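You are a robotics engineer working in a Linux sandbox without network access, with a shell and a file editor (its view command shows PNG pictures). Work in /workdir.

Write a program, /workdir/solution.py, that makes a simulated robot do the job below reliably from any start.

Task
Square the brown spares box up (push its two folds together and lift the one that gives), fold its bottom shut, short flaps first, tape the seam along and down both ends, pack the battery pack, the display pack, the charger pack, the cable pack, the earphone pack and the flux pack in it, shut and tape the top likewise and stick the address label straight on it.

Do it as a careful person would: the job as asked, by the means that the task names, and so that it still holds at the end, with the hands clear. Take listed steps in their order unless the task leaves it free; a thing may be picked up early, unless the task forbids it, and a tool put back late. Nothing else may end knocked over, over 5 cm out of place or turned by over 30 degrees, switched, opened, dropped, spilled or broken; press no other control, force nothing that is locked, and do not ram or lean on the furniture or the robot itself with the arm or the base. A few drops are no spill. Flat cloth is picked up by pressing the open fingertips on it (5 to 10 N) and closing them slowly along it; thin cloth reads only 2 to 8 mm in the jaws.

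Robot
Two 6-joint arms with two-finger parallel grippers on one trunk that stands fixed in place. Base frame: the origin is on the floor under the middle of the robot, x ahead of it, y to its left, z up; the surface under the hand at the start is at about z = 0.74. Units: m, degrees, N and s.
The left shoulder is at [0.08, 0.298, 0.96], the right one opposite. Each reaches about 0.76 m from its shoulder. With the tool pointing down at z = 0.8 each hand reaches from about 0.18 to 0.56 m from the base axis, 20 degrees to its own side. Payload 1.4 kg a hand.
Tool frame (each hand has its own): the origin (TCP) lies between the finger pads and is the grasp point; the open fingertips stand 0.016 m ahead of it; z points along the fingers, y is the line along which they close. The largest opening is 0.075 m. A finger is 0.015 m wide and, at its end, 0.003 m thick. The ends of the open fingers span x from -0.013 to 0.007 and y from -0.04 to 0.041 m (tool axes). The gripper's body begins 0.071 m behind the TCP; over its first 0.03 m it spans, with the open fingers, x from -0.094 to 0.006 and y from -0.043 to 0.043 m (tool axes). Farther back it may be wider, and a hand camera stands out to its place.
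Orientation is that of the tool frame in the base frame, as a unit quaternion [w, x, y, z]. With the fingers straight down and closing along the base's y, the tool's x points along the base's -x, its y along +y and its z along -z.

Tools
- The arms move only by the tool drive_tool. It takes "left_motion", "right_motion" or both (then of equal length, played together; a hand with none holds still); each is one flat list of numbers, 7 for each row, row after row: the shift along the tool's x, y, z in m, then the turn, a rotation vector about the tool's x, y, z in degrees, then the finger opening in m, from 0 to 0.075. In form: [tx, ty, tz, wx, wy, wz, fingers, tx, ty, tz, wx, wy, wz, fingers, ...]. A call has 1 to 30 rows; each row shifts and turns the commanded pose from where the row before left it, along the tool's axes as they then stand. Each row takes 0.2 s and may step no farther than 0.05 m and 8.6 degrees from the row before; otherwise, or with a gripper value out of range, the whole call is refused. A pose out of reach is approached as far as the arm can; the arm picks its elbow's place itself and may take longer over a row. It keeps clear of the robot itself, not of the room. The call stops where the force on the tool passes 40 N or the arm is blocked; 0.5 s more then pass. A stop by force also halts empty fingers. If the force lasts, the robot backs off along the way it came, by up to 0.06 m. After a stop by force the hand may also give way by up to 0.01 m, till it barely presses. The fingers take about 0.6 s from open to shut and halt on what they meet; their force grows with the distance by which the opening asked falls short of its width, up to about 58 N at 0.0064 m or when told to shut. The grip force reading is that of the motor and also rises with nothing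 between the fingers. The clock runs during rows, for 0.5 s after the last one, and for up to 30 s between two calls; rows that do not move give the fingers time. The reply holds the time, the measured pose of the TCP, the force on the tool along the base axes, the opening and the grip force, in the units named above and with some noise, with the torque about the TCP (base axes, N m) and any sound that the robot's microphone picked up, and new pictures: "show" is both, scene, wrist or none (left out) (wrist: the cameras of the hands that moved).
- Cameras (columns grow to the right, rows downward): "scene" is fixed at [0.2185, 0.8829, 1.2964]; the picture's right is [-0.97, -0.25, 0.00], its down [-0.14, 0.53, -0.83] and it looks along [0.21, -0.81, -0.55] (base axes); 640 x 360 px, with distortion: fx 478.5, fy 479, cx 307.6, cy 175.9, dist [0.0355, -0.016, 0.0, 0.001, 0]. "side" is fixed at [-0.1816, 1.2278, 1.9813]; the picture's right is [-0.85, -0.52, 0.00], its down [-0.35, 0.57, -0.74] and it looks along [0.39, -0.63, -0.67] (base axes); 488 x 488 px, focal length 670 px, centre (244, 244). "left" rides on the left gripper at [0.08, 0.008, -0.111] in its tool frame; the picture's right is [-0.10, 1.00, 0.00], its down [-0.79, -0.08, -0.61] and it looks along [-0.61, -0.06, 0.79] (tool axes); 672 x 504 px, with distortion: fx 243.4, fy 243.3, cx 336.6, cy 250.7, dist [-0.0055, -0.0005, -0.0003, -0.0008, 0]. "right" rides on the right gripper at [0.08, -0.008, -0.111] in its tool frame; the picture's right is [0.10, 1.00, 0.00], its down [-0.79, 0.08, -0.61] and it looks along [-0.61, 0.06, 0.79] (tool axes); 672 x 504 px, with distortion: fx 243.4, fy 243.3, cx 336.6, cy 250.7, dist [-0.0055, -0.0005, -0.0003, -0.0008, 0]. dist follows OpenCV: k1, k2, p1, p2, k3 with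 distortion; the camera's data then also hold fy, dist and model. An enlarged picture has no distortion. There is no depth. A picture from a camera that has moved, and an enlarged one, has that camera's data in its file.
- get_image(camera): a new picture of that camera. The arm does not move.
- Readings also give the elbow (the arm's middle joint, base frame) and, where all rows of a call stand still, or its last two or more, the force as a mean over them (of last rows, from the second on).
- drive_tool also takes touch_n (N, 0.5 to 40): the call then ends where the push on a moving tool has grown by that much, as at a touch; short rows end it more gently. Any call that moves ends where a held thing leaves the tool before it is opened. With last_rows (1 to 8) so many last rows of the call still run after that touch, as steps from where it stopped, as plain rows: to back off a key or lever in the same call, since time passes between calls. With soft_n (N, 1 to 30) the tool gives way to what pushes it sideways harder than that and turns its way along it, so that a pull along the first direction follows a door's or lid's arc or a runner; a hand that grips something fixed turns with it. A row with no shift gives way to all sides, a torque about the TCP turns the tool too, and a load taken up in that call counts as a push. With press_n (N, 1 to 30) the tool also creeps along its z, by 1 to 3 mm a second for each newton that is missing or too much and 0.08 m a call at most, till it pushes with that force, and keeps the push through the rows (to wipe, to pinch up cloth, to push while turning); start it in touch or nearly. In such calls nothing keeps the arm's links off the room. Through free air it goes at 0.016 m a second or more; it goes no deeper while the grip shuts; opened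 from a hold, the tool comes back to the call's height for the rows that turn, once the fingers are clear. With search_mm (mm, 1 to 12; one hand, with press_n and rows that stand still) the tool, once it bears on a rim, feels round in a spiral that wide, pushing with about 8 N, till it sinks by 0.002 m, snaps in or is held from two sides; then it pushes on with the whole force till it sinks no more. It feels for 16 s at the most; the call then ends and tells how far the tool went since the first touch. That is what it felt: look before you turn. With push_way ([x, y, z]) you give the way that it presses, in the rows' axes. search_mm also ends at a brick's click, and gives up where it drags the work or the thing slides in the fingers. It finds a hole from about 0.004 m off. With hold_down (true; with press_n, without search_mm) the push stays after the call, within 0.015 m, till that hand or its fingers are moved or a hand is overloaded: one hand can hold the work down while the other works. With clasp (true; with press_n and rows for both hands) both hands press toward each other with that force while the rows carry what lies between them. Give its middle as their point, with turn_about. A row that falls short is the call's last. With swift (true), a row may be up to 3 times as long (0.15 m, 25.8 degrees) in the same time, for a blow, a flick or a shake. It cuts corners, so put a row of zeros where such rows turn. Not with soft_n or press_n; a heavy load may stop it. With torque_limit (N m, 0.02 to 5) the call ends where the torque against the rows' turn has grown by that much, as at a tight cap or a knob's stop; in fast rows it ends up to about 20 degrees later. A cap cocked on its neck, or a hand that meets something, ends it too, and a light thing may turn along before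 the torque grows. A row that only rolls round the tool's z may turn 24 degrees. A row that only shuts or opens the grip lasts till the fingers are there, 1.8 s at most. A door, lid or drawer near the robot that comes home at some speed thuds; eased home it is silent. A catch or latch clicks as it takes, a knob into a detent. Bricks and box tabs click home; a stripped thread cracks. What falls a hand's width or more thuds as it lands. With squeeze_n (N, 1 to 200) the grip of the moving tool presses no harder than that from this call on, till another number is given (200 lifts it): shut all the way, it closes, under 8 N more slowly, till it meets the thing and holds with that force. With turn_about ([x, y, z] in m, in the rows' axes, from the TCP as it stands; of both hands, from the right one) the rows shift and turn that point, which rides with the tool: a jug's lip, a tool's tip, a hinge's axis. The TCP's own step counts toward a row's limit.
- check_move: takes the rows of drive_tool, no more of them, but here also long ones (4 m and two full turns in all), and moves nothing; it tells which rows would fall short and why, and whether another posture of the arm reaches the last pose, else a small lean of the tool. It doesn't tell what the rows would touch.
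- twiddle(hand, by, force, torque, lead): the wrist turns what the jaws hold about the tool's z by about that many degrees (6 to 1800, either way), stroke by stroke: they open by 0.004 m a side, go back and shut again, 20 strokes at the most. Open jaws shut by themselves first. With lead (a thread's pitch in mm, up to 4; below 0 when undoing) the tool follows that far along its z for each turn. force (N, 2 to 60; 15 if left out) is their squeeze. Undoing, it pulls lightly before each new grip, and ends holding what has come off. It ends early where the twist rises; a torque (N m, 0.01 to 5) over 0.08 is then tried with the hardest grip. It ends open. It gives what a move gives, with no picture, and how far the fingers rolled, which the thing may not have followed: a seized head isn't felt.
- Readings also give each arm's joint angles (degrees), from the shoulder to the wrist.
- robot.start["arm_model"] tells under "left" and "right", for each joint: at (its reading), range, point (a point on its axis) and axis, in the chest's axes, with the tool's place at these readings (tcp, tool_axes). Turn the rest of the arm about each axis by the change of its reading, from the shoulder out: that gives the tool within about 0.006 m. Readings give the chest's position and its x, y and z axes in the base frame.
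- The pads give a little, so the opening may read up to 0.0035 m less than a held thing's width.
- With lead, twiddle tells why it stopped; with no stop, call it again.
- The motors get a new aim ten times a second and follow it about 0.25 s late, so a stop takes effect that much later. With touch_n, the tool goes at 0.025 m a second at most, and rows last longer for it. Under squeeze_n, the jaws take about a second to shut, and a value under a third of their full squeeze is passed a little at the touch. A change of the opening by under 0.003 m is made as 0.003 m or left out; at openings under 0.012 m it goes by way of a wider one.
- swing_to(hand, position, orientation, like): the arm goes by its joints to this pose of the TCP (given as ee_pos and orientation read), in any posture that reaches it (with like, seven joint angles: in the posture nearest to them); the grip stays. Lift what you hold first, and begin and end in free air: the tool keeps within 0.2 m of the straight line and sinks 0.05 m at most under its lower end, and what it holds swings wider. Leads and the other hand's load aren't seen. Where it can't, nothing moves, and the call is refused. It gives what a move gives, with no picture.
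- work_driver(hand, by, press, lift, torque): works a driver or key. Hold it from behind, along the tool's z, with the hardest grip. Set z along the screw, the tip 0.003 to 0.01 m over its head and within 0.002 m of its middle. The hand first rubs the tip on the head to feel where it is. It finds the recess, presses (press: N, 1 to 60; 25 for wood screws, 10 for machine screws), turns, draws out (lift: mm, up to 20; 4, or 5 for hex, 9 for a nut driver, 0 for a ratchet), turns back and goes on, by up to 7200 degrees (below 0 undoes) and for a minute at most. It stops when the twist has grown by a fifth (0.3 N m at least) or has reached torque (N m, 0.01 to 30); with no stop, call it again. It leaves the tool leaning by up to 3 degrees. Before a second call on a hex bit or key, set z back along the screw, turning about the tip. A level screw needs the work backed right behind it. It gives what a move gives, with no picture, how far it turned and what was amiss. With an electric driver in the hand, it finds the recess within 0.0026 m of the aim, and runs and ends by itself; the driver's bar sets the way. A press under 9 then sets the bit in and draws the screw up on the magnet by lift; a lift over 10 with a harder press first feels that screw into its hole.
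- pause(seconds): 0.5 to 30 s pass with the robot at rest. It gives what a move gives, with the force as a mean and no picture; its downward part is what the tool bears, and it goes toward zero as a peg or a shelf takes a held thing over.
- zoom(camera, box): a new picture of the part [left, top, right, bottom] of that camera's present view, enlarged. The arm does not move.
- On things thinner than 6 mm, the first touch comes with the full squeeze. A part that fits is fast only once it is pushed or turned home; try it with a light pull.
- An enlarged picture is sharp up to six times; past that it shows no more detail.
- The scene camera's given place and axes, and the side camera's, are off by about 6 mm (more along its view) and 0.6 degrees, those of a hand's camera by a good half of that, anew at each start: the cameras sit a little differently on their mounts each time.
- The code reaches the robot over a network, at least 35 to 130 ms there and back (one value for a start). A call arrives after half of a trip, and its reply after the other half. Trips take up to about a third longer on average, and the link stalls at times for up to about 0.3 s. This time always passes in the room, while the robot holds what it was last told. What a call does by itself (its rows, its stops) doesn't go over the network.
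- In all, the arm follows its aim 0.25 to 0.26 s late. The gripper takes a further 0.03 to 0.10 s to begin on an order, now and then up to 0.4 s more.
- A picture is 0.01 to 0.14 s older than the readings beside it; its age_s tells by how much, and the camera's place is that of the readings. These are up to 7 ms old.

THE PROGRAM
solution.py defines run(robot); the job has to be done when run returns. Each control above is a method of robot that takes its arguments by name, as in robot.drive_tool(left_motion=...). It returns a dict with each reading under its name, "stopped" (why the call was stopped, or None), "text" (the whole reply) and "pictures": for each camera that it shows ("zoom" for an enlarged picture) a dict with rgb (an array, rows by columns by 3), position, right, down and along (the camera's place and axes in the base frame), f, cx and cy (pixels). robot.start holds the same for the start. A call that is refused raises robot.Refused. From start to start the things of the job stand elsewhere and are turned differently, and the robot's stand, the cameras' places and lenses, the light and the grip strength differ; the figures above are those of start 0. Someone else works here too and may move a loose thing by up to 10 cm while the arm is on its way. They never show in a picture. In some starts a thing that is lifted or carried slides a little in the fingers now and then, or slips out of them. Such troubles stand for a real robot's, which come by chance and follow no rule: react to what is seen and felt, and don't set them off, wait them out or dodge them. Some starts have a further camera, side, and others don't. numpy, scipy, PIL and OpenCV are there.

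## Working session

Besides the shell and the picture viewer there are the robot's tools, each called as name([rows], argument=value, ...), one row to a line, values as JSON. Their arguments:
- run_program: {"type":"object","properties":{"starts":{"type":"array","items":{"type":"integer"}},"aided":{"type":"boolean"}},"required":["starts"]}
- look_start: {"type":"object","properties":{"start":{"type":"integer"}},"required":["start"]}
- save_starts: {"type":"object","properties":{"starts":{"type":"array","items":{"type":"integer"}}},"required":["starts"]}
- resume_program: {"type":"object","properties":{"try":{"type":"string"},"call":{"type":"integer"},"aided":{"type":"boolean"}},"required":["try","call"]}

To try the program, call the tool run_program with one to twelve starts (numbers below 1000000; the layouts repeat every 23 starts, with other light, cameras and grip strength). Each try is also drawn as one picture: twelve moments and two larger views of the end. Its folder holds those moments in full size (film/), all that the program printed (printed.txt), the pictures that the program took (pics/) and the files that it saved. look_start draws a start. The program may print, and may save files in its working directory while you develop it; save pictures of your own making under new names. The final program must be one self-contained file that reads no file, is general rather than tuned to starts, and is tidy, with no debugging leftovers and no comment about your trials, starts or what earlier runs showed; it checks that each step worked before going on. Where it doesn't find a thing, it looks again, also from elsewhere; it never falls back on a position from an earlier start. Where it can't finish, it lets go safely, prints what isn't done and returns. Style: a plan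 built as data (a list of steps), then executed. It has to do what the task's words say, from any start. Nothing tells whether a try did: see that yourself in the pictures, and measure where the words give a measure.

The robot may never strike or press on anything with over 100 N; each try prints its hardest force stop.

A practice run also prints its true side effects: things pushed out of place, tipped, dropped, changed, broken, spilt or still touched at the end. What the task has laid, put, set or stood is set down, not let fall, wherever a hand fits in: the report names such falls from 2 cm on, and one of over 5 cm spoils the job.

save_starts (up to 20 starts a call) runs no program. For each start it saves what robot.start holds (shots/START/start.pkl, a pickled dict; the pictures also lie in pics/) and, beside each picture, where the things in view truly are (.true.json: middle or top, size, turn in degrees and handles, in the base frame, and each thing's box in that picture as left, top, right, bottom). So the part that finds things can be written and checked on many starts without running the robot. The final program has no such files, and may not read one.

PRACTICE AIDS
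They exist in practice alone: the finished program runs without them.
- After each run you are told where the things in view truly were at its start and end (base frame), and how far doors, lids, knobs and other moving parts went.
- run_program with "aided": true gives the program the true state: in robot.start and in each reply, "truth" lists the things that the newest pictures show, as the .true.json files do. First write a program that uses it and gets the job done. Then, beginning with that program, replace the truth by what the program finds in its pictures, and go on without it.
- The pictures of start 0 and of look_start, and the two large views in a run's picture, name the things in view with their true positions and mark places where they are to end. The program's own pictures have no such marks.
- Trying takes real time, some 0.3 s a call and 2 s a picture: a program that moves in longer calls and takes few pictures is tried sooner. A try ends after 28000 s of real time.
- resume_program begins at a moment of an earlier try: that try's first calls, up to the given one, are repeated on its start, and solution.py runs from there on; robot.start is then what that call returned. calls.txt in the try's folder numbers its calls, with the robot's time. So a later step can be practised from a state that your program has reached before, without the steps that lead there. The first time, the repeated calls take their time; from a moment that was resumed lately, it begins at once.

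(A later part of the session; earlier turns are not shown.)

```bash
cd /workdir; ls -l --time-style=+%T runs/081_*/log.txt | awk '{print $6,$7}' | tr '\n' ' '; echo; echo "## 2"; sed -n '/==== 3 /,$p' runs/081_start2/log.txt | cut -c1-130 | grep -v find; echo "## 0"; sed -n '/==== 10 /,$p' runs/081_start0/log.txt | cut -c1-210 | head -12; grep "REACH\|stopped" runs/081_start0/log.txt | cut -c1-150;  echo "## 1"; sed -n '/==== 25 /,$p' runs/081_start1/log.txt | grep -v "find\|press l"| cut -c1-190; grep "stopped" runs/081_start1/log.txt runs/081_start17/log.txt| cut -c1-220
```

```text
16:35:09 runs/081_start0/log.txt 16:50:37 runs/081_start1/log.txt 16:26:09 runs/081_start11/log.txt 16:38:14 runs/081_start17/log.txt 16:26:19 runs/081_start2/log.txt 16:29:45 runs/081_start20/log.txt 16:28:48 runs/081_start22/log.txt 16:27:29 runs/081_start4/log.txt 16:28:00 runs/081_start5/log.txt 16:26:35 runs/081_start9/log.txt 
## 2
[129] ==== 3 square the box up  clock 250.4
[132] lying [0.5019 -0.05369 -56.18 1.592] 0.9132 242 T: c= front=[0.454, 0.013, 0.742] yaw=-56.0 tilt=0 th=[2.0] 
[141] lying [0.4068 -0.01854 -76.33 2.158] 0.8621 225 T: c= front=[0.385, 0.054, 0.742] yaw=-76.0 tilt=0 th=[2.0] 
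[150] lying [0.4041 -0.01806 -78.39 2.01] 0.9042 217 T: c= front=[0.383, 0.056, 0.742] yaw=-78.0 tilt=0 th=[2.0] 
[159] lying [0.4 -0.01553 -80.64 2.101] 0.8927 208 T: c= front=[0.382, 0.06, 0.742] yaw=-81.0 tilt=0 th=[2.0] 
[168] lying [0.3988 -0.01495 -81.17 1.916] 0.8922 207 T: c= front=[0.381, 0.06, 0.742] yaw=-81.0 tilt=0 th=[2.0] 
[177] lying [0.3986 -0.01483 -81.22 2.072] 0.9013 210 T: c= front=[0.381, 0.06, 0.742] yaw=-81.0 tilt=0 th=[2.0] 
[183] TROUBLE the flat box does not slide
[185]  T: c= front=[0.381, 0.06, 0.742] yaw=-81.0 tilt=0 th=[2.0] 
## 0
[463] ==== 10 turn the box over  clock 655
[465] REACH left take_between move 4 5 -12 [55 53 80 -5 125 132]
[465] REACH right take_between move 4 5 -102 [16 68 28 63 77 -93]
[466] REACH left take_between move 0 18 -12 [55 53 79 -5 125 132]
[466] REACH right take_between move 17 18 -89 [16 68 28 63 77 -93]
[467] REACH left take_between move 0 3 -11 [54 54 78 -5 125 131]
[467] REACH right take_between move 2 3 -89 [16 68 28 63 77 -93]
[468] REACH left turn_over shove 0 56 -11 [54 54 78 -5 125 131]
[468] REACH right turn_over shove 0 56 -89 [16 68 28 63 77 -93]
[470] shoved l tip [0.402 0.132 0.914] e [12 -0 42] F (-4.3 -1.2 -0.3) g 0
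[470] shoved r tip [0.423 -0.071 0.916] e [-7 21 44] F (4.9 -2.1 3.8) g 0
[472]  T: c=[0.3827 -0.07328 0.864] front=[0.39, -0.15, 0.864] yaw=8.0 tilt=90 th=[87.4] FB=90 KB=90 LB=94
[233] TEXT (stopped in row 7 (right hand): the held thing left the tool; the commanded pose is now the measured one)
[437] TEXT (stopped in row 4 (right hand): the force on the tool passed its limit at 40 N (the readings are from after the stop); the commanded pose i
[465] REACH left take_between move 4 5 -12 [55 53 80 -5 125 132]
[465] REACH right take_between move 4 5 -102 [16 68 28 63 77 -93]
[466] REACH left take_between move 0 18 -12 [55 53 79 -5 125 132]
[466] REACH right take_between move 17 18 -89 [16 68 28 63 77 -93]
[467] REACH left take_between move 0 3 -11 [54 54 78 -5 125 131]
[467] REACH right take_between move 2 3 -89 [16 68 28 63 77 -93]
[468] REACH left turn_over shove 0 56 -11 [54 54 78 -5 125 131]
[468] REACH right turn_over shove 0 56 -89 [16 68 28 63 77 -93]
## 1
[1093] ==== 25 stick the label on  clock 1495
[1097] pinch [0.4893 -0.4458 -91.73] 0 25 1
[1105] LAB shut [480 1 -18] yaw 79.01 tilt 0 age 0 F (-3.9 0.1 4.6)
[1108] LAB after [468 -34 18] yaw 79.01 tilt 37 age 0 F (3.9 -0.6 -2.8)
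[1117] label ([0.4578 -0.02655 0.938 99.72 32.2 -1.4] [0.001686 0.001427 0.001394 0.5799 1.159 1.2] 0.7778 175) expected [0.4523 -0.03011 0.938] 98.99
[1118] LAB held [10 30 65] yaw 0.01294 tilt 37 age 0 F (0.4 0 1.5)
[1127] LAB laid [3 24 9] yaw -0.9871 tilt 5 age 0 F (-1.1 0.9 2.2)
[1143] LAB pressed [4 24 6] yaw -0.9871 tilt 1 age 0 F (-0.7 -0.2 0.6)
[1145] LAB open [5 24 4] yaw -0.9871 tilt 0 age 0 F (0.7 0.6 -1.9)
[1147] LAB out [6 24 -1] yaw -0.9871 tilt 0 age 0 F (-6.3 1 0.7)
[1149] done T: c=[0.4111 0.01492 0.79] front=[0.487, 0.028, 0.79] yaw=-81.0 tilt=90 th=[89.2] FT=90 KT=90 LT=94 cpu 0.7874
[1149] ==== 26 smooth the label down  clock 1570
[1155] LAB lane [63 19 -1] yaw -6.987 tilt 0 age 0 F (2.4 0.1 1.4)
[1161] LAB lane [161 13 -1] yaw -8.987 tilt 0 age 0 F (2.5 0.7 1.5)
[1167] LAB lane [164 15 -1] yaw -10.99 tilt 0 age 0 F (3.1 1.1 2)
[1174] standing [0.4325 0.03334 -90.73 89.27] (0.2525) 128 T: c=[0.427 -0.1377 0.79] front=[0.504, -0.138, 0.79] yaw=-91.0 tilt=90 th=[89.2] FB=90 FT=90 KT=90 LT=94 RT=90
[1180] standing [0.4296 -0.1326 -90.81 90.78] (0.7975) 815 T: c=[0.427 -0.1377 0.79] front=[0.504, -0.138, 0.79] yaw=-91.0 tilt=90 th=[89.2] FB=90 FT=90 KT=90 LT=94 RT=90
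[1184] label ([0.4523 -0.03011 0.841 98.99 0 0] [0.01 0.01 0.0004 8 1 1] 0 0) expected [0.4523 -0.03011 0.841] 98.99
[1186] LAB end [5 24 -1] yaw -1.19 tilt 0 age 0 F (2.4 1.1 3.2)
[1186] TROUBLE the label does not lie flat and straight
[1188]  T: c=[0.427 -0.1377 0.79] front=[0.504, -0.138, 0.79] yaw=-91.0 tilt=90 th=[89.2] FT=90 KT=90 LT=94
runs/081_start1/log.txt:[417] TEXT (stopped in row 1 (right hand): the force on the tool passed its limit at 50 N (the readings are from after the stop); the commanded pose is now the measured one)
runs/081_start1/log.txt:[625] TEXT (stopped in row 2 (left hand): the held thing left the tool; the commanded pose is now the measured one)
runs/081_start1/log.txt:[1059] TEXT (stopped in row 4 (right hand): the held thing left the tool; the commanded pose is now the measured one)
runs/081_start17/log.txt:[153] TEXT (stopped in row 3 (right hand): the arm was blocked; the commanded pose is now the measured one)
```

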